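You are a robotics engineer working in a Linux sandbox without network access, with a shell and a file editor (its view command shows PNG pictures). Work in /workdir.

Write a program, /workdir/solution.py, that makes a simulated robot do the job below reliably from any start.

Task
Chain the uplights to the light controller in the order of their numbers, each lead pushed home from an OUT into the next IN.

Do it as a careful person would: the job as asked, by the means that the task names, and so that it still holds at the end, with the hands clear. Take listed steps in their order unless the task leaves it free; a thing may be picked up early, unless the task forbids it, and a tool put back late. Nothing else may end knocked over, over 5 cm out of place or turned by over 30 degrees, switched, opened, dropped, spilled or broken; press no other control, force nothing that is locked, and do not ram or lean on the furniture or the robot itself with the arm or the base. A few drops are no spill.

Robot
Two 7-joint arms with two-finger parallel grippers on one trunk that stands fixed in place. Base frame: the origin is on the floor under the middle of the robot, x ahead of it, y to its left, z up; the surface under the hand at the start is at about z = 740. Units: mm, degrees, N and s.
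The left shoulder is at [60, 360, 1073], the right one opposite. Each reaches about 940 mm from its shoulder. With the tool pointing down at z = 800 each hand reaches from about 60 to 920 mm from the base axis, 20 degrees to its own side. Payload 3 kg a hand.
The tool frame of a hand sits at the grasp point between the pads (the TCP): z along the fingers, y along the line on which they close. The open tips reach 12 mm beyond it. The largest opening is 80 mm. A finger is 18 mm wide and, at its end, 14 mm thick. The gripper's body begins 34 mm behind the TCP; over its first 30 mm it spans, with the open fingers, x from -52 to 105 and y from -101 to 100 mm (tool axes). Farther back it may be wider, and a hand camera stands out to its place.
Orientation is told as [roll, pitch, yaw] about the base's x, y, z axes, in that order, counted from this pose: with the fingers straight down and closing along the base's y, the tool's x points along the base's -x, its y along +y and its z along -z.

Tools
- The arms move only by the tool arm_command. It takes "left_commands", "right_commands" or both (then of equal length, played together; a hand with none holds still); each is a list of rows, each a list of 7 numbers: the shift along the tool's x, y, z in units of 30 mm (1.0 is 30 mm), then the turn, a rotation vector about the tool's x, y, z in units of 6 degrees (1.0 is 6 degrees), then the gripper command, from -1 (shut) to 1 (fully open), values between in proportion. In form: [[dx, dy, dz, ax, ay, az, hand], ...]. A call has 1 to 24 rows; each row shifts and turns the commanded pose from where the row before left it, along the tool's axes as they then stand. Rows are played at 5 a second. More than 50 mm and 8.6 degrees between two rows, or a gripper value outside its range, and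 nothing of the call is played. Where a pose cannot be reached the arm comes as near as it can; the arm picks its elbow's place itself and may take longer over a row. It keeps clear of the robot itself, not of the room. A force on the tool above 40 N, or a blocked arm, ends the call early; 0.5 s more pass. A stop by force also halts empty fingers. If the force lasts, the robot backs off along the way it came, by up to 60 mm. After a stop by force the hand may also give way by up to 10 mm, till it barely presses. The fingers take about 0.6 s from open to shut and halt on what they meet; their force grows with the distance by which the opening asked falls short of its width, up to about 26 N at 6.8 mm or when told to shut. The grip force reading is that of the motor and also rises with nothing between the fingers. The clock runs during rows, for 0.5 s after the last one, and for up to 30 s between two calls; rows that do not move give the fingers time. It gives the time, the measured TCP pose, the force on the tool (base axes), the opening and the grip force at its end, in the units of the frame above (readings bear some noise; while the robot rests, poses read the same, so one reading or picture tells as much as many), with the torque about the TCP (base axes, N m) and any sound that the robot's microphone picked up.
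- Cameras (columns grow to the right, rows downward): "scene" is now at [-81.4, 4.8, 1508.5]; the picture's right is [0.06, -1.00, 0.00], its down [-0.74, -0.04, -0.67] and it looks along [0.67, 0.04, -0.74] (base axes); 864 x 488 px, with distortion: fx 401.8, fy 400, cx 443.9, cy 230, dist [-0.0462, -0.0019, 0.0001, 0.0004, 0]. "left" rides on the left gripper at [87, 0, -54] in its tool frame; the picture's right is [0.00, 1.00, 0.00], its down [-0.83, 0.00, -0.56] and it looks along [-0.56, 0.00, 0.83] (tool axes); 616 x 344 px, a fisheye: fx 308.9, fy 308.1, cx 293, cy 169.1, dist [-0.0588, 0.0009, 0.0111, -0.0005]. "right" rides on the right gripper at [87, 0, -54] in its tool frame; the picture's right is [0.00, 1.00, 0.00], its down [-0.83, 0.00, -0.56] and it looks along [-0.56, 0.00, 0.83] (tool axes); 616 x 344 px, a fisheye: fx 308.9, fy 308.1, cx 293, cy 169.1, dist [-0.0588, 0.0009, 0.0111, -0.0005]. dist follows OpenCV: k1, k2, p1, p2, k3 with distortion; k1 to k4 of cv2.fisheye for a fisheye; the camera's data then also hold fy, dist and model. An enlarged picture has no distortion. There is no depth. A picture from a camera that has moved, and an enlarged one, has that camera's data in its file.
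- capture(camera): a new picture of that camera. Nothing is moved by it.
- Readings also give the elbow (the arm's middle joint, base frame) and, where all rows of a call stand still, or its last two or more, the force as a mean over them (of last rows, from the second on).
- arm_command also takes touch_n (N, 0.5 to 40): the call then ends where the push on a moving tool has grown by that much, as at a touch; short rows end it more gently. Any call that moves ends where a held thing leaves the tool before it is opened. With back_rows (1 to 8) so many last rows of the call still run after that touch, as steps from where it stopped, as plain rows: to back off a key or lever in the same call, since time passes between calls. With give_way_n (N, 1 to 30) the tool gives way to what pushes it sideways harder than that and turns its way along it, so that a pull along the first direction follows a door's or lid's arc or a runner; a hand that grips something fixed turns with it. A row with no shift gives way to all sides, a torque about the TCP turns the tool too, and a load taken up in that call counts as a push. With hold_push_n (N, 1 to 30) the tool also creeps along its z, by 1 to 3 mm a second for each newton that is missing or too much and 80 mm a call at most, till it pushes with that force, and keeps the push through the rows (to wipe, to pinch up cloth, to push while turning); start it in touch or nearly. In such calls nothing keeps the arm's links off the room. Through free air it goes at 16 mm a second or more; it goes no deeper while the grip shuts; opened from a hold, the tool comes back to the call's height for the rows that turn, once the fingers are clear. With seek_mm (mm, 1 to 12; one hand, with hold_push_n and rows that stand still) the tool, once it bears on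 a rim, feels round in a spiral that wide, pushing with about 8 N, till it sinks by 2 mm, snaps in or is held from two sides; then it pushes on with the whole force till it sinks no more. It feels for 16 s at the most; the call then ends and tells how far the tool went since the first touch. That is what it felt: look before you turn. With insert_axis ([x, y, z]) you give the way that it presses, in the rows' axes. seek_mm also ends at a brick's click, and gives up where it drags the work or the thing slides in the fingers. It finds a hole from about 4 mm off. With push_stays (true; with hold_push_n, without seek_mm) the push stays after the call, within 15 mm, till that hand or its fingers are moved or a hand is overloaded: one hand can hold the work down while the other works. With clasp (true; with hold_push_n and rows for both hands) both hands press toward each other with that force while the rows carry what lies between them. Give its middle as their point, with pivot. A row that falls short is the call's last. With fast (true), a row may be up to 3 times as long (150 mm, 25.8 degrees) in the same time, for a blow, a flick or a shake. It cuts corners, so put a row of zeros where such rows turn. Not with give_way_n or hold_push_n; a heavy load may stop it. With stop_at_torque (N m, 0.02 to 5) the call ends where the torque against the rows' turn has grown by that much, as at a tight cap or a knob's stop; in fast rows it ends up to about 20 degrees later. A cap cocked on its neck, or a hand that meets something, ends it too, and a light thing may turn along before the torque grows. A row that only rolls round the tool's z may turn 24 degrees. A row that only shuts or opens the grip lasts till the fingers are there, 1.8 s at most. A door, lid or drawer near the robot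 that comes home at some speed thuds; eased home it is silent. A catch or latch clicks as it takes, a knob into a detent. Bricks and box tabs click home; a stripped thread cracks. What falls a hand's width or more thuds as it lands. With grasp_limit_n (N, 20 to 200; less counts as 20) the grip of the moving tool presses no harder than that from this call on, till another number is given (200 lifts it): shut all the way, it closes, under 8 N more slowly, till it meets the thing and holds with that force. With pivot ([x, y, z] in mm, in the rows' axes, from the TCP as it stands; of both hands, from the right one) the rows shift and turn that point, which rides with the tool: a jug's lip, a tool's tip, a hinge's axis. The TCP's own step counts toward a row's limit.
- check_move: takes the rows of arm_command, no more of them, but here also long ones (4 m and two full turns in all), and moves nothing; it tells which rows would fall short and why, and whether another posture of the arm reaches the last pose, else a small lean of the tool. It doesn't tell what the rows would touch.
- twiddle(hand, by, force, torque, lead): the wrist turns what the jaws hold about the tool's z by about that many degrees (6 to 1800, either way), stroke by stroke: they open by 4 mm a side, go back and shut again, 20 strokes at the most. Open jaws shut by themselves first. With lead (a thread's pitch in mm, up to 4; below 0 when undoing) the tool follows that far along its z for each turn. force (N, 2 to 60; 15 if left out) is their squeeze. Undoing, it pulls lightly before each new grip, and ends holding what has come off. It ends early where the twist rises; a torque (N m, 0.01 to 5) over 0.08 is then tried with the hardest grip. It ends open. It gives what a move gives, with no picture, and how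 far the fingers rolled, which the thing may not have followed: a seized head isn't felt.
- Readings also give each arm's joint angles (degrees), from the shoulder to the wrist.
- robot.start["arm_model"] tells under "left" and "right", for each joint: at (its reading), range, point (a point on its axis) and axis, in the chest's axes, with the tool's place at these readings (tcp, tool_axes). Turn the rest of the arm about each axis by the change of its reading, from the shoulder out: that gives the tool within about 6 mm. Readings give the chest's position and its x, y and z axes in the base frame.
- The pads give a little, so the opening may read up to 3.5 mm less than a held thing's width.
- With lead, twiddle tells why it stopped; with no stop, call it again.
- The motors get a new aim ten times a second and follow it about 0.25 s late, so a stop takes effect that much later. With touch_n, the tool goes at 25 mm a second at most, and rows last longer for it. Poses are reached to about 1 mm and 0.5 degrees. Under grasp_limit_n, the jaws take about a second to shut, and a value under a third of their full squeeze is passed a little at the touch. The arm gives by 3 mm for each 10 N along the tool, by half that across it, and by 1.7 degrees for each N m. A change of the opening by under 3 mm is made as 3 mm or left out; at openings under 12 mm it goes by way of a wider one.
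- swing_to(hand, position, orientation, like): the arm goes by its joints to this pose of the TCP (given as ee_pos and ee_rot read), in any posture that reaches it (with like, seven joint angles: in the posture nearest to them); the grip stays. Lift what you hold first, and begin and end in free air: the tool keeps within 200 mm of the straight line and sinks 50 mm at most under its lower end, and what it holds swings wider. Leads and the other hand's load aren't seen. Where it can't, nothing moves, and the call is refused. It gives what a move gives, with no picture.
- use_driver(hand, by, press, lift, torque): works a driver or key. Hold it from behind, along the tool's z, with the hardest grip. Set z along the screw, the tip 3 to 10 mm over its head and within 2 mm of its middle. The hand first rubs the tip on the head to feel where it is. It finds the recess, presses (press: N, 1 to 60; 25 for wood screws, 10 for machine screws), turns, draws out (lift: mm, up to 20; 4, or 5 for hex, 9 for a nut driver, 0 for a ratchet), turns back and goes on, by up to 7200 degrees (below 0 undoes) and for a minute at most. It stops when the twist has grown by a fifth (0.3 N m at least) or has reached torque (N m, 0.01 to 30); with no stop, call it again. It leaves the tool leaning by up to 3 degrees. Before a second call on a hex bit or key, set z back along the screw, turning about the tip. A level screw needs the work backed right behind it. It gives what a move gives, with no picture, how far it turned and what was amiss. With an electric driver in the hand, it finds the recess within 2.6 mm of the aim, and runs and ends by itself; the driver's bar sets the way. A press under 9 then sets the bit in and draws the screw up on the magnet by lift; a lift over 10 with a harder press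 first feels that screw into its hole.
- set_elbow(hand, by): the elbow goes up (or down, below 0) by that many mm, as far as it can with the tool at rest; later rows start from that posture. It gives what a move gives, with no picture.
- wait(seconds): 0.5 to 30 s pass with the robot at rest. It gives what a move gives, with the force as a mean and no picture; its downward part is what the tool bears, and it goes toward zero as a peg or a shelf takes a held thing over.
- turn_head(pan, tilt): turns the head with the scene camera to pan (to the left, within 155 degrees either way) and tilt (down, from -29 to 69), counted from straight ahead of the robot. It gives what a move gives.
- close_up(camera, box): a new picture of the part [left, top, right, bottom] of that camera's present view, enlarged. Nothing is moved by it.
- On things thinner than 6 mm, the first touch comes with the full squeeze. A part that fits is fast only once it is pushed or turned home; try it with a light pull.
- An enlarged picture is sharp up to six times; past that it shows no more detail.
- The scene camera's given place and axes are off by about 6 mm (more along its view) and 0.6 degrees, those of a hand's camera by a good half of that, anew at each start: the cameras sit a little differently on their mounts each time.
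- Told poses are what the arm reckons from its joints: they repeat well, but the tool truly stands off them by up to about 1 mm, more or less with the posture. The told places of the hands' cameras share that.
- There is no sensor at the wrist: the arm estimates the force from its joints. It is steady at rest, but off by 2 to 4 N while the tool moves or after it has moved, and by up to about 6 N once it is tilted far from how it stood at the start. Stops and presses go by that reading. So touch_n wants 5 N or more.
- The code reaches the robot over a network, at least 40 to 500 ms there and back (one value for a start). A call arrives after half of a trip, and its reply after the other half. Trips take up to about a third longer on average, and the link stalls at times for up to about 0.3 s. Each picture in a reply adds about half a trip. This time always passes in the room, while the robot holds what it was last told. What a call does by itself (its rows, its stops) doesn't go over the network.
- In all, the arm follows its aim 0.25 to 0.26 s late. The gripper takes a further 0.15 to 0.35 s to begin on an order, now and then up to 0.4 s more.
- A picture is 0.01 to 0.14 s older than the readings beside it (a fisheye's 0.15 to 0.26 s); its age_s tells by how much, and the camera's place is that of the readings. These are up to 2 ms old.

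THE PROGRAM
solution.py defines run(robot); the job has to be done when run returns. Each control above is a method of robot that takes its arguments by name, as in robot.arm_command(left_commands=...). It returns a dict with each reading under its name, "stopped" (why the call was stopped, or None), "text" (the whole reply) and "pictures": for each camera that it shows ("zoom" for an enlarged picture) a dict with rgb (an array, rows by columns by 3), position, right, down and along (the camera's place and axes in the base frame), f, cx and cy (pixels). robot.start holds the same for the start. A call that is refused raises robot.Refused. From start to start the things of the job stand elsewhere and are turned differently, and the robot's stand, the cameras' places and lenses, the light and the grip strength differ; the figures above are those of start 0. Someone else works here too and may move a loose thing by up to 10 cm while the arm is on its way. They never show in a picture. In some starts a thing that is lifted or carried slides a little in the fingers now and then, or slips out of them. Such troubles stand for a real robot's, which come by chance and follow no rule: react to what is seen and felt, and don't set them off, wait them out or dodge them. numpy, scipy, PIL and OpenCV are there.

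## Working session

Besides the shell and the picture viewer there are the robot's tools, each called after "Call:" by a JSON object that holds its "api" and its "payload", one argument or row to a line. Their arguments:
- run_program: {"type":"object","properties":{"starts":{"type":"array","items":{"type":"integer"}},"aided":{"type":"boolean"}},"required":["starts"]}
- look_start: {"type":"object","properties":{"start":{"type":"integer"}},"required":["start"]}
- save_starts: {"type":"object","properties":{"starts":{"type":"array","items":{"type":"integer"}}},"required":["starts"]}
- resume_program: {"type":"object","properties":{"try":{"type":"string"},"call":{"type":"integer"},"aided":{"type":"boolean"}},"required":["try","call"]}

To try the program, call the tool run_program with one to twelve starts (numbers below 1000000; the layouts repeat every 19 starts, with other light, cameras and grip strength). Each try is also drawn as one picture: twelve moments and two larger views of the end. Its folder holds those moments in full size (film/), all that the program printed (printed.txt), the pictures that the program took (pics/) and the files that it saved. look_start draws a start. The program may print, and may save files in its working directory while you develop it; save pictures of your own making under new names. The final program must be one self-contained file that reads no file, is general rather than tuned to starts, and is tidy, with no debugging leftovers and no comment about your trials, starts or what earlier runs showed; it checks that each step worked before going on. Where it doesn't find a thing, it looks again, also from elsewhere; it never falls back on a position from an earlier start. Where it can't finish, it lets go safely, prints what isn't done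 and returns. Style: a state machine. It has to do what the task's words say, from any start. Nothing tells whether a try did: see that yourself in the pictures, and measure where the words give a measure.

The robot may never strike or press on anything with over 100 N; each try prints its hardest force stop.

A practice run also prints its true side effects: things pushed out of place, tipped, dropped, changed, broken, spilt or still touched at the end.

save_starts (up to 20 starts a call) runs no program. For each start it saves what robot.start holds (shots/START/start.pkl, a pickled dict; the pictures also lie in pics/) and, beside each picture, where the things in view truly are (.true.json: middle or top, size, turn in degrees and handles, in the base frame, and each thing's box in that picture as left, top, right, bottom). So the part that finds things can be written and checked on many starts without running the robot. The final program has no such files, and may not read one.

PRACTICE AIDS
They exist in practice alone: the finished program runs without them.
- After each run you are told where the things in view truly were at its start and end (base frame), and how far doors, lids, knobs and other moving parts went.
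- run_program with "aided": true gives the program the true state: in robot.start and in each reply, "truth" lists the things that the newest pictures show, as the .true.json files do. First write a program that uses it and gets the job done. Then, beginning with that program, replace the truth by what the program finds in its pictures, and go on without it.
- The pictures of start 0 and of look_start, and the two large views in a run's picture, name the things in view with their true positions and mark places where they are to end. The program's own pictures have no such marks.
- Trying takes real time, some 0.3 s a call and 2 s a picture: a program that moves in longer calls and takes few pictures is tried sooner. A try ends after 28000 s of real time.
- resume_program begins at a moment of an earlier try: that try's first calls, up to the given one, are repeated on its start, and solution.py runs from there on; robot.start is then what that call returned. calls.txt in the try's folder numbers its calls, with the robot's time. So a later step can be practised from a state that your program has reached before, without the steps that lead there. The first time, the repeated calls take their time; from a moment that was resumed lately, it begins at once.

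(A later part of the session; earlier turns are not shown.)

```bash
cd /workdir && ls -la . src dev runs && cat src/p1_vision.py
```

```text
.:
total 52
drwxr-xr-x  9 agent agent 4096 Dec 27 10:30 .
drwxr-xr-x 22 root  root  4096 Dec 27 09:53 ..
drwxr-xr-x  2 agent agent 4096 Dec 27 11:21 dev
-rw-r--r--  1 agent agent    0 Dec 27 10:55 log.txt
drwxr-xr-x  2 agent agent 4096 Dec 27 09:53 pics
drwxr-xr-x 19 agent agent 4096 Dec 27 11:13 runs
drwxr-xr-x 21 agent agent 4096 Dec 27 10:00 shots
-rw-r--r--  1 agent agent 5599 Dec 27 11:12 solution.py
drwxr-xr-x  2 agent agent 4096 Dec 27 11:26 src
drwxr-xr-x  3 agent agent 4096 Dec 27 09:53 start0
drwxr-xr-x  2 agent agent 4096 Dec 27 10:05 v

dev:
total 116
drwxr-xr-x 2 agent agent  4096 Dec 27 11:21 .
drwxr-xr-x 9 agent agent  4096 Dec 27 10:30 ..
-rw-r--r-- 1 agent agent  3839 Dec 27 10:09 base.py
-rw-r--r-- 1 agent agent  1325 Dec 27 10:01 e1.py
-rw-r--r-- 1 agent agent   575 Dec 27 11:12 e10.py
-rw-r--r-- 1 agent agent   963 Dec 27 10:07 e2.py
-rw-r--r-- 1 agent agent  1409 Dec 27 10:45 e3.py
-rw-r--r-- 1 agent agent  1006 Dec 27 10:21 e4.py
-rw-r--r-- 1 agent agent  1308 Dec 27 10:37 e5.py
-rw-r--r-- 1 agent agent  1029 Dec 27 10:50 e6.py
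-rw-r--r-- 1 agent agent  1000 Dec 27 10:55 e7.py
-rw-r--r-- 1 agent agent  1304 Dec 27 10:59 e8.py
-rw-r--r-- 1 agent agent  1170 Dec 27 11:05 e9.py
-rw-r--r-- 1 agent agent  1185 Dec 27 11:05 e9h.py
-rw-r--r-- 1 agent agent  1566 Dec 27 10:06 lay.py
-rw-r--r-- 1 agent agent 13794 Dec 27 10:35 layouts.pkl
-rw-r--r-- 1 agent agent  1414 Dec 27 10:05 m1.py
-rw-r--r-- 1 agent agent   497 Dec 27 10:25 m2.py
-rw-r--r-- 1 agent agent  3941 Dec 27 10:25 m3.py
-rw-r--r-- 1 agent agent   315 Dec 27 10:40 m4.py
-rw-r--r-- 1 agent agent   677 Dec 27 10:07 mont.py
-rw-r--r-- 1 agent agent  1196 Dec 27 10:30 t1.py
-rw-r--r-- 1 agent agent  2575 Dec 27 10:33 t2.py
-rw-r--r-- 1 agent agent   967 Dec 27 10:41 t3.py
-rw-r--r-- 1 agent agent  1221 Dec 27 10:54 t4.py
-rw-r--r-- 1 agent agent  2050 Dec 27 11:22 t5.py

runs:
total 76
drwxr-xr-x 19 agent agent 4096 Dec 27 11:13 .
drwxr-xr-x  9 agent agent 4096 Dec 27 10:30 ..
drwxr-xr-x  4 agent agent 4096 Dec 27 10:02 002_start0
drwxr-xr-x  4 agent agent 4096 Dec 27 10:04 003_start0
drwxr-xr-x  4 agent agent 4096 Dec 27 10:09 004_start0
drwxr-xr-x  4 agent agent 4096 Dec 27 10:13 005_start0
drwxr-xr-x  4 agent agent 4096 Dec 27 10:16 006_start0
drwxr-xr-x  4 agent agent 4096 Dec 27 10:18 007_start0
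drwxr-xr-x  4 agent agent 4096 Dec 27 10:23 008_start0
drwxr-xr-x  4 agent agent 4096 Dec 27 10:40 009_start0
drwxr-xr-x  4 agent agent 4096 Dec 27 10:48 010_start0
drwxr-xr-x  4 agent agent 4096 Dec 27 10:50 011_start1
drwxr-xr-x  4 agent agent 4096 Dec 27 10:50 011_start5
drwxr-xr-x  4 agent agent 4096 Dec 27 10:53 012_start1
drwxr-xr-x  4 agent agent 4096 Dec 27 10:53 012_start5
drwxr-xr-x  4 agent agent 4096 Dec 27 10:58 013_start0
drwxr-xr-x  4 agent agent 4096 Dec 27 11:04 014_start0
drwxr-xr-x  3 agent agent 4096 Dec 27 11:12 015_start0
drwxr-xr-x  3 agent agent 4096 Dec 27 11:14 016_start0

src:
total 44
drwxr-xr-x 2 agent agent  4096 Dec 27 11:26 .
drwxr-xr-x 9 agent agent  4096 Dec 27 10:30 ..
-rw-r--r-- 1 agent agent 15454 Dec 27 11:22 p1_vision.py
-rw-r--r-- 1 agent agent  8098 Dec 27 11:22 p2_fit.py
-rw-r--r-- 1 agent agent 10538 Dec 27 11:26 p3_arm.py
"""Chain the uplights to the light controller with the three leads.

Units are mm, degrees and N. The frame of a device has its origin on the table under the middle of
its front face, x into the device and z up. A plug is told by the front of its barrel and by the
direction of its pin.
"""
import itertools

import cv2
import numpy as np
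from scipy.ndimage import gaussian_filter1d, map_coordinates
from scipy.optimize import least_squares
from scipy.spatial.transform import Rotation

TABLE = 740.0
UP = np.array([0.0, 0.0, 1.0])
HANDS = ("left", "right")
SIDE = {"left": 1.0, "right": -1.0}

# The things of the job.
SOCKET_HEIGHT = 50.0
SIZE = {"uplight": (125.0, 125.0, 159.0), "controller": (140.0, 170.0, 90.0)}
PORTS = {"uplight": {"IN": 31.0, "OUT": -31.0}, "controller": {"OUT": -44.8}}
LABEL_HEIGHT, LABEL_RADIUS = 120.7, 22.6
PIN, BARREL, BOOT, CORD = 30.0, 32.0, 12.0, 430.0
BARREL_RADIUS, BOOT_RADIUS, ROUNDING = 7.2, 4.4, 1.0
HUES = {"red": 0.0, "yellow": 48.0, "blue": 222.0}


# ---------------------------------------------------------------- geometry

def turn(axis, degrees):
    return Rotation.from_rotvec(np.radians(degrees) * np.asarray(axis, float)).as_matrix()


def heading(yaw):
    return np.array([np.cos(np.radians(yaw)), np.sin(np.radians(yaw)), 0.0])


def yaw_of(vector):
    return float(np.degrees(np.arctan2(vector[1], vector[0])))


def wrap(degrees):
    return (degrees + 180.0) % 360.0 - 180.0


def unit(vector):
    return vector / np.linalg.norm(vector, axis=-1, keepdims=True)


def length(vector):
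    return float(np.linalg.norm(vector))


# ---------------------------------------------------------------- pictures

class View:
    """A picture with its camera. frame holds the axes of what carried the camera."""

    def __init__(self, picture, frame, mount):
        self.picture, self.frame = picture, frame
        self.rgb = picture["rgb"].astype(np.float32)
        self.bright = cv2.GaussianBlur(self.rgb.mean(axis=2), (0, 0), 0.8)
        self.focal = np.array([picture["f"], picture.get("fy", picture["f"])])
        self.centre = np.array([picture["cx"], picture["cy"]])
        self.remount(mount)

    def remount(self, mount, shift=0.0):
        """Corrects the told camera by a shift and a turn in its carrier's axes."""
        axes = np.array([self.picture[key] for key in ("right", "down", "along")], float)
        self.eye = np.array(self.picture["position"], float) + self.frame @ mount[:3] + shift
        self.axes = axes @ turn(self.frame @ mount[3:], 1.0).T
        return self

    def project(self, points):
        local = (np.asarray(points, float) - self.eye) @ self.axes.T
        across = np.hypot(local[..., 0], local[..., 1]) + 1e-9
        model, k = self.picture.get("model"), self.picture.get("dist")
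        if model == "fisheye":
            t = np.arctan2(across, local[..., 2])
            radius = t * np.polyval([k[3], k[2], k[1], k[0], 1.0], t * t)
        else:
            radius = across / np.maximum(local[..., 2], 1e-3)
            if model == "radial":
                radius = radius * np.polyval([k[1], k[0], 1.0], np.minimum(radius, 1.6) ** 2)
        return local[..., :2] * (radius / across)[..., None] * self.focal + self.centre

    def shows(self, points, border=0.0):
        pixels, (height, width) = self.project(points), self.bright.shape
        return np.all((pixels >= border) & (pixels <= [width - 1 - border, height - 1 - border]), -1)

    def flat(self, points):
        """The colours at a grid of points, smoothed to the grid's pitch."""
        pixels = np.clip(self.project(points), -1e4, 1e4).astype(np.float32)
        row, column = pixels.shape[0] // 2, pixels.shape[1] // 2
        pitch = min(length(pixels[row, column + 1] - pixels[row, column]), 6.0)
        rgb = cv2.GaussianBlur(self.rgb, (0, 0), 0.4 * pitch) if pitch > 1.3 else self.rgb
        return cv2.remap(rgb, pixels[..., 0], pixels[..., 1], cv2.INTER_LINEAR,
                         borderMode=cv2.BORDER_REPLICATE)


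def level_grid(x_range, y_range, z, pitch):
    x, y = np.meshgrid(np.arange(*x_range, pitch), np.arange(*y_range, pitch), indexing="ij")
    return np.stack([x, y, np.full_like(x, z, dtype=float)], axis=-1)


def match(image, template):
    """Normalised correlation, indexed by the template's middle; flat regions score nothing."""
    template = (template - template.mean(axis=(0, 1))).astype(np.float32)
    rows, columns = template.shape[:2]
    product = cv2.filter2D(image, -1, template) if template.ndim == 2 else sum(
        cv2.filter2D(image[..., i], -1, template[..., i]) for i in range(3))
    spread = cv2.blur(image * image, (columns, rows)) - cv2.blur(image, (columns, rows)) ** 2
    spread = np.maximum(spread.reshape(*product.shape, -1).sum(axis=-1), 0.0) + 30.0
    return product / (np.sqrt(spread * rows * columns) * length(template))


def likeness(a, b):
    a, b = a - a.mean(), b - b.mean()
    return float((a * b).sum() / (length(a) * length(b) + 1e-6))


# ---------------------------------------------------------------- devices

class Device:
    def __init__(self, kind, origin, yaw, score=0.0):
        self.kind, self.origin, self.yaw, self.score = kind, np.array(origin, float), yaw, score
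        self.number = 0

    def __str__(self):
        return "uplight %d" % self.number if self.kind == "uplight" else "the controller"

    @property
    def inward(self):
        return heading(self.yaw)

    @property
    def middle(self):
        depth, _, height = SIZE[self.kind]
        return self.world([depth / 2, 0.0, height / 2])

    def world(self, points):
        return np.asarray(points, float) @ turn(UP, self.yaw).T + self.origin

    def socket(self, port):
        return self.world([0.0, PORTS[self.kind][port], SOCKET_HEIGHT])

    def moved(self, change):
        other = Device(self.kind, self.origin + change[:3], self.yaw + change[3], self.score)
        other.number = self.number
        return other

    def distance(self, points):
        """Distance of points from the case, below 0 inside it."""
        beyond = np.abs((points - self.middle) @ turn(UP, self.yaw)) - np.array(SIZE[self.kind]) / 2
        return np.linalg.norm(np.maximum(beyond, 0.0), axis=-1) + np.minimum(beyond.max(axis=-1), 0.0)

    def face(self, view, y_range, z_range, pitch):
        """The front face's brightness as one sees it from the front."""
        y, z = np.meshgrid(np.arange(*y_range, -pitch), np.arange(*z_range, -pitch))
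        return view.flat(self.world(np.stack([0 * y, y, z], axis=-1))).max(axis=2), y, z


LEDS = [np.array([62.5, 0.0, 159.0]) + 30.9 * heading(angle) for angle in range(30, 360, 60)]
BUTTONS = [(np.array([56.0, 29.7 * (2 - i), 90.0]), (11.3, 11.9), colour) for i, colour in enumerate(
    [(170, 45, 40), (45, 130, 65), (40, 75, 165), (210, 210, 205), (205, 150, 30)])]
DISPLAY = (np.array([107.5, 32.3, 90.0]), (18.1, 40.8), (35, 33, 35))


def top_template(kind, yaw, pitch):
    """What the top of a device looks like from above, round its middle."""
    reach = pitch * round((54.0 if kind == "uplight" else 62.0) / pitch)
    span = (-reach, reach + pitch / 2)
    local = level_grid(span, span, 0.0, pitch) @ turn(UP, yaw) + [SIZE[kind][0] / 2, 0.0, 0.0]
    if kind == "uplight":
        image = np.where(np.hypot(local[..., 0] - 62.5, local[..., 1]) < 53.0, 135.0, 45.0)
        for led in LEDS:
            image[np.linalg.norm((local - led)[..., :2], axis=-1) < 12.4] = 195.0
    else:
        image = np.full(local.shape, (128.0, 132.0, 143.0))
        for middle, half, colour in BUTTONS + [DISPLAY]:
            image[np.all(np.abs(local - middle)[..., :2] < half, axis=-1)] = colour
    return cv2.GaussianBlur(image.astype(np.float32), (0, 0), 0.8)


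def face_template(kind, y, z):
    """The brightness of the rings, the label and the socket on a front face."""
    image = np.zeros(y.shape, np.float32)
    for offset in PORTS[kind].values():
        radius = np.hypot(y - offset, z - SOCKET_HEIGHT)
        image += (np.abs(radius - 11.0) < 1.3) if kind == "uplight" else (radius > 12.0)
    if kind == "uplight":
        radius = np.hypot(y, z - LABEL_HEIGHT)
        image += np.where(radius < 13.0, 0.5, radius < LABEL_RADIUS)
    return cv2.GaussianBlur(image, (0, 0), 1.0)


def face_score(view, device):
    span = ((56.0, -57.0), (148.0, 30.0)) if device.kind == "uplight" else ((-20.0, -70.0), (66.0, 28.0))
    image, y, z = device.face(view, *span, 2.0)
    return likeness(image, face_template(device.kind, y, z))


def find_devices(view, kind, x_range=(480.0, 1100.0), y_range=(-680.0, 680.0), count=3):
    """Devices of one kind whose top the view shows, best first."""
    pitch, (depth, _, height) = 2.5, SIZE[kind]
    grid = level_grid(x_range, y_range, TABLE + height, pitch)
    image = view.flat(grid)
    image = image.mean(axis=2) if kind == "uplight" else image
    yaws = np.arange(-30.0, 30.0, 7.5) if kind == "uplight" else np.arange(-50.0, 51.0, 5.0)
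    scores = np.stack([match(image, top_template(kind, yaw, pitch)) for yaw in yaws])
    best = np.where(view.shows(grid, 5.0), scores.max(axis=0), -1.0)
    found = []
    for _ in range(count + 2):
        at = np.unravel_index(best.argmax(), best.shape)
        if best[at] < 0.45:
            break
        foot, yaw = grid[at] - height * UP, yaws[scores[:, at[0], at[1]].argmax()]
        turns = np.arange(-60.0, 61.0, 2.0) if kind == "uplight" else [yaw]
        choices = [Device(kind, foot - depth / 2 * heading(angle), angle) for angle in turns]
        faces = [face_score(view, choice) for choice in choices]
        device = choices[int(np.argmax(faces))]
        device.score = float(best[at]) + max(faces)
        if max(faces) > 0.3:
            found.append(device)
        best[np.linalg.norm(grid - grid[at], axis=-1) < 90.0] = -1.0
    return sorted(found, key=lambda device: -device.score)[:count]


DIGITS = {
    1: [[(-8, 8), (1, 13), (1, -13)], [(-8, -12.5), (9, -12.5)]],
    2: [[(-7.5, 7), (-5, 11.5), (0, 13), (5, 11.5), (7.5, 7), (5, 1.5), (-5, -6.5), (-8, -12.5), (8.5, -12.5)]],
    3: [[(-7.5, 8), (-4, 12), (1, 13), (6, 11), (7, 6), (4, 1.5), (-2, 0.5), (5, -1), (8, -6),
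         (6, -11), (0, -13), (-5, -11.5), (-8, -7)]],
}


def digit_scores(view, device):
    """How much the label of an uplight looks like each number."""
    image, _, _ = device.face(view, (22.0, -22.5), (LABEL_HEIGHT + 24.0, LABEL_HEIGHT - 24.5), 1.0)
    scores = {}
    for number, strokes in DIGITS.items():
        drawn = np.full((4 * 35, 4 * 27), 255, np.uint8)
        lines = [np.int32([(54 + 4 * x, 70 - 4 * z) for x, z in stroke]) for stroke in strokes]
        cv2.polylines(drawn, lines, False, 0, 20)
        template = cv2.GaussianBlur(cv2.resize(drawn, (27, 35), interpolation=cv2.INTER_AREA), (0, 0), 1.0)
        scores[number] = float(cv2.matchTemplate(image, np.float32(template), cv2.TM_CCOEFF_NORMED).max())
    return scores


# ---------------------------------------------------------------- plugs on the table

def colourfulness(rgb, colour):
    """From 0 to 1: how surely each pixel has a lead's colour. The picture is white-balanced."""
    hue, saturation, value = cv2.split(cv2.cvtColor(np.float32(rgb), cv2.COLOR_RGB2HSV))
    chroma = saturation * value / (value + 12.0)
    near = np.clip((26.0 - np.abs(wrap(hue - HUES[colour]))) / 8.0, 0.0, 1.0)
    return near * np.clip((chroma - 0.15) / 0.35, 0.0, 1.0)


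def balanced(rgb):
    """The picture with its prevailing light grey made neutral."""
    pixels = rgb.reshape(-1, 3)[::7]
    high, low = pixels.max(axis=1), pixels.min(axis=1)
    grey = pixels[(high - low < 0.3 * high) & (high >= np.median(high))]
    tint = np.median(grey / grey.mean(axis=1, keepdims=True), axis=0) if len(grey) > 50 else np.ones(3)
    return np.float32(rgb / tint)


class Plug:
    def __init__(self, colour, front, axis, score=0.0):
        self.colour, self.front, self.axis, self.score = colour, np.array(front, float), axis, score

    @property
    def yaw(self):
        return yaw_of(self.axis)

    @property
    def middle(self):
        return self.at(-BARREL / 2)

    @property
    def tail(self):
        return self.at(-BARREL - BOOT)

    @property
    def frame(self):
        across = unit(np.cross(UP, self.axis))
        return np.stack([self.axis, across, np.cross(self.axis, across)], axis=1)

    def at(self, along):
        return self.front + np.multiply.outer(along, self.axis)

    def moved(self, change):
        """Shifted along, across and up, then pitched and turned about the rear of its barrel."""
        axis = self.frame @ turn([0.0, -change[3], change[4]], 1.0)[:, 0]
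        return Plug(self.colour, self.at(-BARREL) + self.frame @ change[:3] + BARREL * axis, axis, self.score)


def barrel_filter(yaw, pitch):
    """Weights that answer to a barrel with bare table beside and before it."""
    span = (-pitch * round(30.0 / pitch), pitch * (round(30.0 / pitch) + 0.5))
    along, across, _ = np.abs(np.moveaxis(level_grid(span, span, 0.0, pitch) @ turn(UP, yaw), -1, 0))
    core = (along < 15.0) & (across < 6.5)
    flank = (along < 15.0) & (across > 10.0) & (across < 16.0)
    ends = (along > 20.0) & (along < 26.0) & (across < 8.0)
    return np.float32(core / core.sum() - 0.7 * flank / flank.sum() - 0.5 * ends / ends.sum())


def hidden(view, points, devices):
    """Which of the points lie in a device or behind one."""
    mask = np.zeros(points.shape[:-1], bool)
    for device in devices:
        frame, half = turn(UP, device.yaw), np.array(SIZE[device.kind]) / 2
        start, ray = (view.eye - device.middle) @ frame, (points - view.eye) @ frame + 1e-9
        near, far = (-half - start) / ray, (half - start) / ray
        enter, leave = np.minimum(near, far).max(axis=-1), np.maximum(near, far).min(axis=-1)
        mask |= (enter < leave) & (enter < 1.0) & (leave > 0.0)
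    return mask


def find_plugs(view, colour, x_range, y_range, devices, pitch=1.5, height=BARREL_RADIUS):
    """Plugs of one colour that lie in this part of the table, best first."""
    grid = level_grid(x_range, y_range, TABLE + height, pitch)
    image = balanced(view.flat(grid))
    seen = view.shows(grid) & ~hidden(view, grid, devices)
    colours = colourfulness(image, colour) * seen
    yaws = np.arange(0.0, 180.0, 7.5)
    scores = np.stack([cv2.filter2D(colours, -1, barrel_filter(yaw, pitch)) for yaw in yaws])
    best, found = scores.max(axis=0), []
    for _ in range(4):
        at = np.unravel_index(best.argmax(), best.shape)
        if best[at] < 0.4:
            break
        axis = heading(yaws[scores[:, at[0], at[1]].argmax()])

        def mean(layer, stretch):
            cells = (grid[at] + np.outer(stretch, axis) - grid[0, 0])[:, :2] / pitch
            return float(map_coordinates(layer, cells.T, order=1, mode="nearest").mean())

        shade = image.max(axis=2) / np.median(image.max(axis=2))
        boot, cord = np.arange(20.0, 27.0), np.arange(31.0, 44.0)
        forward = mean(shade, boot) - mean(shade, -boot) + mean(colours, -cord) - mean(colours, cord)
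        axis = axis if forward > 0 else -axis
        found.append(Plug(colour, grid[at] + BARREL / 2 * axis, axis, float(best[at])))
        best[np.linalg.norm(grid - grid[at], axis=-1) < 14.0] = -1.0
        best[np.linalg.norm(np.cross(grid - grid[at], axis), axis=-1)
             + 0.2 * np.abs((grid - grid[at]) @ axis) < 11.0] = -1.0
    return found
```

```bash
cd /workdir && cat src/p2_fit.py
```

```text
# ---------------------------------------------------------------- fitting models to edges
# Edges are an array of (point, tangent, direction of the brighter side).

def circle_edges(middle, u, v, radius, outward, count=28):
    angles = np.linspace(0.0, 2 * np.pi, count, endpoint=False)
    radial = np.outer(np.cos(angles), u) + np.outer(np.sin(angles), v)
    return np.stack([middle + radius * radial, np.cross(np.cross(u, v), radial), outward * radial], axis=1)


def line_edges(start, end, brighter, count=7):
    points = np.linspace(start, end, count)
    return np.stack(np.broadcast_arrays(points, unit(points[-1] - points[0]), brighter), axis=1)


def rectangle_edges(middle, half):
    x, y = np.eye(3)[:2] * np.array(half)[:, None]
    return np.concatenate([line_edges(middle + a - 0.7 * b, middle + a + 0.7 * b, unit(a))
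                           for a, b in ((x, y), (-x, y), (y, x), (-y, x))])


def own_edges(kind):
    """The edges on the front and on the top of a device, in its own frame."""
    x, y, z = np.eye(3)
    sockets = [np.array([0.0, offset, SOCKET_HEIGHT]) for offset in PORTS[kind].values()]
    if kind == "controller":
        return (circle_edges(sockets[0], y, z, 11.9, 1.0, 56),
                np.concatenate([rectangle_edges(middle, half) for middle, half, _ in BUTTONS + [DISPLAY]]))
    rings = [circle_edges(socket, y, z, *ring) for socket in sockets for ring in ((12.1, -1.0), (10.0, 1.0))]
    return (np.concatenate(rings + [circle_edges(LABEL_HEIGHT * z, y, z, LABEL_RADIUS, -1.0)]),
            np.concatenate([circle_edges(led, x, y, 12.4, -1.0, 20) for led in LEDS]))


OWN_EDGES = {kind: own_edges(kind) for kind in SIZE}


def placed(edges, origin, frame):
    edges = edges @ frame.T
    edges[:, 0] += origin
    return edges


def device_edges(device, with_top):
    front, top = OWN_EDGES[device.kind]
    return placed(np.concatenate([front, top]) if with_top else front, device.origin, turn(UP, device.yaw))


def sample(image, pixels):
    return map_coordinates(image, [pixels[..., 1], pixels[..., 0]], order=1, mode="nearest")


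def find_edges(view, image, edges, reach, contrast):
    """Where, within reach of each edge, the image steps up: the pixels, their normals, which are sure."""
    points = edges[:, 0]
    pixels = view.project(points)
    normals = unit((view.project(points + 0.1 * edges[:, 1]) - pixels)[:, ::-1] * [1.0, -1.0] + 1e-12)
    normals *= np.sign(((view.project(points + 0.1 * edges[:, 2]) - pixels) * normals).sum(axis=1))[:, None]
    span = np.maximum(reach * view.focal[0] / np.linalg.norm(points - view.eye, axis=1), 2.5)
    offsets = span[:, None] * np.linspace(-1.0, 1.0, 41)
    slope = gaussian_filter1d(sample(image, pixels[:, None] + offsets[..., None] * normals[:, None]), 1.5, order=1)
    steepest = slope.argmax(axis=1)
    each, inner = np.arange(len(points)), np.clip(steepest, 1, 39)
    before, peak, after = (slope[each, inner + i] for i in (-1, 0, 1))
    between = np.clip(0.5 * (before - after) / (before - 2 * peak + after - 1e-9), -1.0, 1.0)
    pixels = pixels + (offsets[each, inner] + between * span / 20.0)[:, None] * normals
    step = sample(image, pixels + 2.0 * normals) - sample(image, pixels - 2.0 * normals)
    return pixels, normals, (steepest == inner) & (step > contrast) & view.shows(points, 4.0)


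def fit_edges(model, slack, reaches, contrast, tolerance=1.0):
    """The change that lays a model on its pictures, and which edges then agree with them.

    model(change) gives a (view, image, edges) for each picture; slack is how far each entry of the
    change is expected to go; tolerance is in pixels."""
    change = np.zeros(len(slack))
    for reach in reaches:
        pixels, normals, sure = map(np.concatenate, zip(*[find_edges(*part, reach, contrast) for part in model(change)]))

        def misses(trial):
            drawn = np.concatenate([view.project(edges[:, 0]) for view, _, edges in model(trial)])
            return ((drawn - pixels) * normals).sum(axis=1) / tolerance

        def cost(trial):
            miss = misses(trial)[sure]
            return np.concatenate([np.sign(miss) * np.sqrt(np.log1p(miss * miss)), trial / slack])

        change = least_squares(cost, change, x_scale=slack, max_nfev=12).x
    return change, sure & (np.abs(misses(change)) < 1.5)


def locate_device(view, device, reach, with_top):
    """The device as it lies best on the edges near its supposed place, and the share that agree."""
    shifts = level_grid((-reach, reach + 0.1), (-reach, reach + 0.1), 0.0, 1.0).reshape(-1, 1, 3)
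    best = (-np.inf, device)
    for yaw in (0.0, -4.0, 4.0):
        edges = device_edges(device.moved([0.0, 0.0, 0.0, yaw]), with_top)[::2]
        bright, dark = (sample(view.bright, view.project(shifts + edges[:, 0] + side * edges[:, 2])) for side in (1, -1))
        scores = np.clip(bright - dark, -10.0, 40.0).mean(axis=1)
        if scores.max() > best[0]:
            best = (scores.max(), device.moved([*shifts[scores.argmax(), 0], yaw]))
    rough = best[1]
    change, agree = fit_edges(lambda change: [(view, view.bright, device_edges(rough.moved(change), with_top))],
                              np.array([3.0, 3.0, 0.2, 3.0]), (2.0, 1.0), 12.0)
    return rough.moved(change), float(agree.mean())


def calibrate(sightings, devices):
    """A hand camera's error on its mount and the devices' poses, from (view, device's index) pairs."""
    views = list({id(view): view for view, _ in sightings}.values())
    first_shift = 6 + 4 * len(devices)

    def poses(change):
        return [device.moved(part) for device, part in zip(devices, change[6:first_shift].reshape(-1, 4))]

    def model(change):
        for view, shift in zip(views, change[first_shift:].reshape(-1, 3)):
            view.remount(change[:6], shift)
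        moved = poses(change)
        return [(view, view.bright, device_edges(moved[index], True)) for view, index in sightings]

    slack = np.array([3.0] * 3 + [0.35] * 3 + [5.0, 5.0, 0.3, 3.0] * len(devices) + [0.4] * 3 * len(views))
    change, agree = fit_edges(model, slack, (5.0, 3.0, 1.5, 1.0), 12.0)
    return change[:6], poses(change), float(agree.mean())


def barrel_edges(plug, eye):
    """The outline of a plug's barrel and of the foot of its boot, seen from eye, in the plug's frame."""
    x, y, z = np.eye(3)
    eye = (eye - plug.front) @ plug.frame
    middle, parts = -BARREL / 2 * x, []
    for cap in (x, -x):
        rim = circle_edges(middle + (BARREL / 2 - ROUNDING) * cap, y, z, BARREL_RADIUS - ROUNDING, 1.0, 48)
        sight = unit(eye - rim[:, 0])
        on_side, on_cap = (sight * rim[:, 2]).sum(axis=1, keepdims=True), sight @ cap[:, None]
        outward = unit(np.abs(on_cap) * rim[:, 2] + np.abs(on_side) * cap)
        rim[:, 0], rim[:, 2] = rim[:, 0] + ROUNDING * outward, -outward
        parts.append(rim[(on_side * np.sign(on_cap))[:, 0] < 0.0])
    toward = unit(eye * [0.0, 1.0, 1.0])
    if abs(unit(eye - middle)[0]) < 0.9:
        parts += [line_edges(BARREL_RADIUS * side - 2.0 * x, BARREL_RADIUS * side - (BARREL - 2.0) * x, -side, 16)
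                  for side in (np.cross(toward, x), np.cross(x, toward))]
    else:
        foot = circle_edges(-BARREL * x, y, z, BOOT_RADIUS, 1.0, 36)
        parts.append(foot[foot[:, 2] @ toward > -0.2])
    return np.concatenate(parts)


def fit_plug(view, plug, slack, reaches, between_fingers=False):
    """The plug as it lies best on its barrel's outline, and the share of the outline that agrees.

    slack holds the shifts along, across and up, then pitch and yaw."""
    rgb = balanced(cv2.GaussianBlur(view.rgb, (0, 0), 1.0))
    image = colourfulness(rgb, plug.colour) * np.ptp(rgb, axis=2)
    edges = barrel_edges(plug, view.eye)
    if between_fingers:
        edges = edges[np.abs(edges[:, 0, 1]) < BARREL_RADIUS - 1.2]

    def model(change):
        moved = plug.moved(change)
        return [(view, image, placed(edges, moved.front, moved.frame))]

    change, agree = fit_edges(model, np.array(slack), reaches, 12.0, 1.5)
    return plug.moved(change), float(agree.mean())
```

```bash
cd /workdir && cat src/p3_arm.py
```

```text
# ---------------------------------------------------------------- the hand and the room it needs
# A pose is the tool's position and its axes. The hand leans back by TILT when it holds a plug, so
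# that it stays clear of a device's face when the plug is home.

TILT, GRIP_BACK, GRIP_HEIGHT = 28.0, 29.5, 16.0
ABOVE_ALL, CARRY_HEIGHT = TABLE + 190.0, TABLE + 85.0
CAMERA = np.array([87.0, 0.0, -54.0])
CAMERA_LEAN = 34.2


class Setback(Exception):
    """A step didn't come out as it should."""


def hand_axes(yaw, tilt=TILT, roll=0.0):
    return turn(UP, yaw) @ turn([1, 0, 0], roll) @ turn([0, 1, 0], -tilt) @ np.diag([-1.0, 1.0, -1.0])


def looking(eye, yaw, tilt):
    axes = hand_axes(yaw, tilt)
    return eye - axes @ CAMERA, axes


def shifted(pose, by):
    return pose[0] + by, pose[1]


def at_height(pose, z):
    return shifted(pose, (z - pose[0][2]) * UP)


def drawn_back(pose, by):
    return shifted(pose, -by * pose[1][:, 2])


def spin_between(axes, other):
    return np.degrees(Rotation.from_matrix(axes.T @ other).as_rotvec())


def steps(start, goal, step, angle):
    """Evenly spaced poses from start to goal, without the first."""
    spin = spin_between(start[1], goal[1])
    count = int(max(length(goal[0] - start[0]) / step, length(spin) / angle)) + 1
    return [(start[0] + share * (goal[0] - start[0]), start[1] @ turn(spin, share))
            for share in np.arange(1, count + 1) / count]


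class Hold:
    """How a plug sits in the hand, in the tool's axes."""

    def __init__(self, plug, pose):
        self.colour = plug.colour
        self.front, self.axis = (plug.front - pose[0]) @ pose[1], plug.axis @ pose[1]

    def plug(self, pose):
        return Plug(self.colour, pose[0] + pose[1] @ self.front, pose[1] @ self.axis)

    def pose(self, front, yaw, roll=0.0):
        """The hand's pose that has the plug level, at front and pointing to yaw."""
        axes = hand_axes(yaw, TILT, roll)
        axes = axes @ turn(np.cross(self.axis, heading(yaw) @ axes), np.degrees(1.0))
        return front - axes @ self.front, axes


def proper_hold(colour):
    return Hold(Plug(colour, [GRIP_BACK, 0.0, BARREL_RADIUS], heading(0.0)), (GRIP_HEIGHT * UP, hand_axes(0.0)))


def balls(x, y, z, radius):
    return np.array(list(itertools.product(x, y, z, [radius])), float)


HAND_BODY = np.concatenate([
    balls((-9, 9), np.linspace(-91, 91, 27), np.linspace(-102, -45, 8), 10),
    balls((-48, -32), (-13, 0, 13), (-80, -66, -52), 4),
    balls((85, 93, 100), (-4, 4), (-74, -62), 10),
    balls((0,), (0,), (-150, -165), 44),
    balls((0,), (0,), (-205, -235), 55),
])


def clearance(pose, opening, obstacles, hold=None):
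    """The gap between the hand, with the plug it holds, and the obstacles or the table."""
    fingers = [balls((0,), (y, -y), z, radius) for y, z, radius in (
        (opening / 2 + 6, (4, -6), 10), (opening / 2 + 12, (-18, -30), 12))]
    pin = [] if hold is None else [np.array([[*(hold.front + along * hold.axis), 5.0] for along in (0, 12, 25)])]
    parts = np.concatenate([HAND_BODY] + fingers + pin)
    points = parts[:, :3] @ pose[1].T + pose[0]
    gaps = [(thing.distance(points) - parts[:, 3]).min() for thing in obstacles]
    return float(min(gaps + [(points[:len(HAND_BODY), 2] - HAND_BODY[:, 3]).min() - TABLE]))


def route(start, goal, opening, obstacles, hold=None):
    """Poses that lead to goal clear of the obstacles: straight, else round them on the robot's side."""
    def gap(path):
        return min(clearance(pose, opening, obstacles, hold)
                   for a, b in zip([start] + path, path) for pose in steps(a, b, 12.0, 6.0))

    enough = min(13.0, *(clearance(pose, opening, obstacles, hold) for pose in (start, goal))) - 1.0
    paths = [[goal]]
    for back in (0.0, 30.0, 60.0, 100.0, 150.0):
        x = min(start[0][0], goal[0][0]) - back
        paths.append([shifted(pose, [x - pose[0][0], 0.0, 0.0]) for pose in (start, goal)] + [goal])
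    return next((path for path in paths if gap(path) >= enough), None) or max(paths, key=gap)


# ---------------------------------------------------------------- the robot

class Line:
    """The line to the robot. It keeps the latest readings and what was heard."""

    def __init__(self, robot):
        self.robot, self.reading, self.sounds = robot, robot.start, []

    def order(self, control, **arguments):
        self.reading = getattr(self.robot, control)(**arguments)
        self.sounds.append(str(self.reading.get("heard") or ""))
        return self.reading

    def heard(self, sound):
        return any(sound in text for text in self.sounds)

    def capture(self, camera):
        return self.robot.capture(camera=camera)["pictures"][camera]

    def close_up(self, camera, whole, points, aspect):
        """An enlarged picture of that part of the whole view in which the points lie."""
        size = np.array(whole.bright.shape[::-1], float)
        pixels = np.clip(whole.project(points), 0.0, size)
        low, high = pixels.min(axis=0), pixels.max(axis=0)
        half = np.minimum(np.array([aspect, 1.0]) * ((high - low) / [aspect, 1.0]).max(), size - 1.0) / 2
        middle = np.clip((low + high) / 2, half + 0.1, size - half - 0.1)
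        box = [float(edge) for edge in (*(middle - half), *(middle + half))]
        return self.robot.close_up(camera=camera, box=box)["pictures"]["zoom"]


def corners(middle, half):
    return middle + np.array(list(itertools.product((-1.0, 1.0), repeat=3))) * half


class Head:
    def __init__(self, line):
        self.line, self.mount, self.direction, self.whole = line, np.zeros(6), None, None

    def look(self, direction, points=None):
        """What the scene camera sees with the head at this pan and tilt; enlarged round any points."""
        if direction != self.direction:
            self.line.order("turn_head", pan=direction[0], tilt=direction[1])
        if direction != self.direction or points is None:
            picture = self.line.capture("scene")
            frame = np.array([picture[key] for key in ("right", "down", "along")], float).T
            self.direction, self.whole = direction, View(picture, frame, self.mount)
        if points is None:
            return self.whole
        picture = self.line.close_up("scene", self.whole.remount(self.mount), points, 16.0 / 9.0)
        return View(picture, self.whole.frame, self.mount)


class Arm:
    def __init__(self, line, name):
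        self.line, self.name = line, name
        self.asked = 80.0
        self.mount = np.zeros(6)
        self.first_pose, self.first_picture = self.pose, line.reading["pictures"][name]
        self.shoulder = np.array(line.reading["chest position"]) + line.reading["arm_model"][name]["point"][0]
        self.rest = (np.array([420.0, 470.0 * SIDE[name], 1080.0]), hand_axes(0.0, 0.0))
        self.rest_joints = [0.0, -30.0, 0.0, 147.0, 0.0, 63.0, 0.0]

    def read(self, what):
        return np.array(self.line.reading[self.name + "_" + what], float)

    @property
    def pose(self):
        angles = Rotation.from_euler("xyz", self.read("ee_rot"), degrees=True)
        return self.read("ee_pos"), angles.as_matrix() @ hand_axes(0.0, 0.0)

    @property
    def opening(self):
        return float(self.read("opening"))

    def spare_reach(self, pose):
        """How much farther the arm could stretch at this pose, from the lengths of its links."""
        wrist = pose[0] - 207.0 * pose[1][:, 2] - self.shoulder
        along = wrist @ pose[1][:, 2]
        return 717.0 - float(np.hypot(along, length(wrist - along * pose[1][:, 2]) - 88.0))

    def row(self, shift=(0.0, 0.0, 0.0), spin=(0.0, 0.0, 0.0)):
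        return [float(value) for value in (*np.divide(shift, 30.0), *np.divide(spin, 6.0), self.asked / 40.0 - 1.0)]

    def play(self, rows, **options):
        """Plays the rows and tells why they were stopped, if they were."""
        for first in range(0, len(rows), 24):
            reply = self.line.order("arm_command", **{self.name + "_commands": rows[first:first + 24]}, **options)
            if reply["stopped"]:
                return reply["stopped"]
        return None

    def follow(self, path, step, **options):
        poses = [self.pose]
        for goal in path:
            poses += steps(poses[-1], goal, step, min(7.5, step / 3.0))
        return self.play([self.row((b[0] - a[0]) @ a[1], spin_between(a[1], b[1]))
                          for a, b in zip(poses, poses[1:])], **options)

    def is_at(self, pose, distance=2.5, angle=1.5):
        position, axes = self.pose
        return length(position - pose[0]) < distance and length(spin_between(axes, pose[1])) < angle

    def move(self, *path, step=35.0):
        stopped = self.follow(path, step)
        if not stopped and not self.is_at(path[-1]):
            stopped = self.follow(path[-1:], step)
        if stopped or not self.is_at(path[-1]):
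            raise Setback("the %s arm didn't arrive: %s" % (self.name, stopped or "it fell short"))

    def settle(self, pose):
        for _ in range(4):
            if not self.is_at(pose, 0.45, 0.4):
                self.follow([pose], 10.0)

    def feel_to(self, pose, force=7.0):
        """Goes to the pose slowly, halting at a touch, and tells by how much it stayed short."""
        self.follow([pose], 4.0, touch_n=force)
        return length(self.pose[0] - pose[0])

    def grip(self, opening):
        self.asked = float(opening)
        self.play([self.row()])

    def park(self):
        """From above the devices to the side of the table, and into the arm's resting posture."""
        if not self.is_at(self.rest, 10.0, 5.0):
            self.follow([at_height(self.pose, self.rest[0][2]), self.rest], 45.0)
        if not self.is_at(self.rest, 10.0, 5.0) or np.abs(self.read("joint angles") - self.rest_joints).max() > 35.0:
            self.line.order("swing_to", hand=self.name, position=self.rest[0].tolist(),
                            orientation=[0.0, 0.0, 0.0], like=self.rest_joints)

    def look(self, points=None):
        """What the hand's camera sees once the arm is at rest; enlarged round any points."""
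        self.play([self.row()] * 2)
        position, axes = self.pose
        if points is None:
            return View(self.line.capture(self.name), axes, self.mount)
        then = (points - position) @ axes @ self.first_pose[1].T + self.first_pose[0]
        whole = View(self.first_picture, axes, np.zeros(6))
        return View(self.line.close_up(self.name, whole, then, 1.0), axes, self.mount)
```

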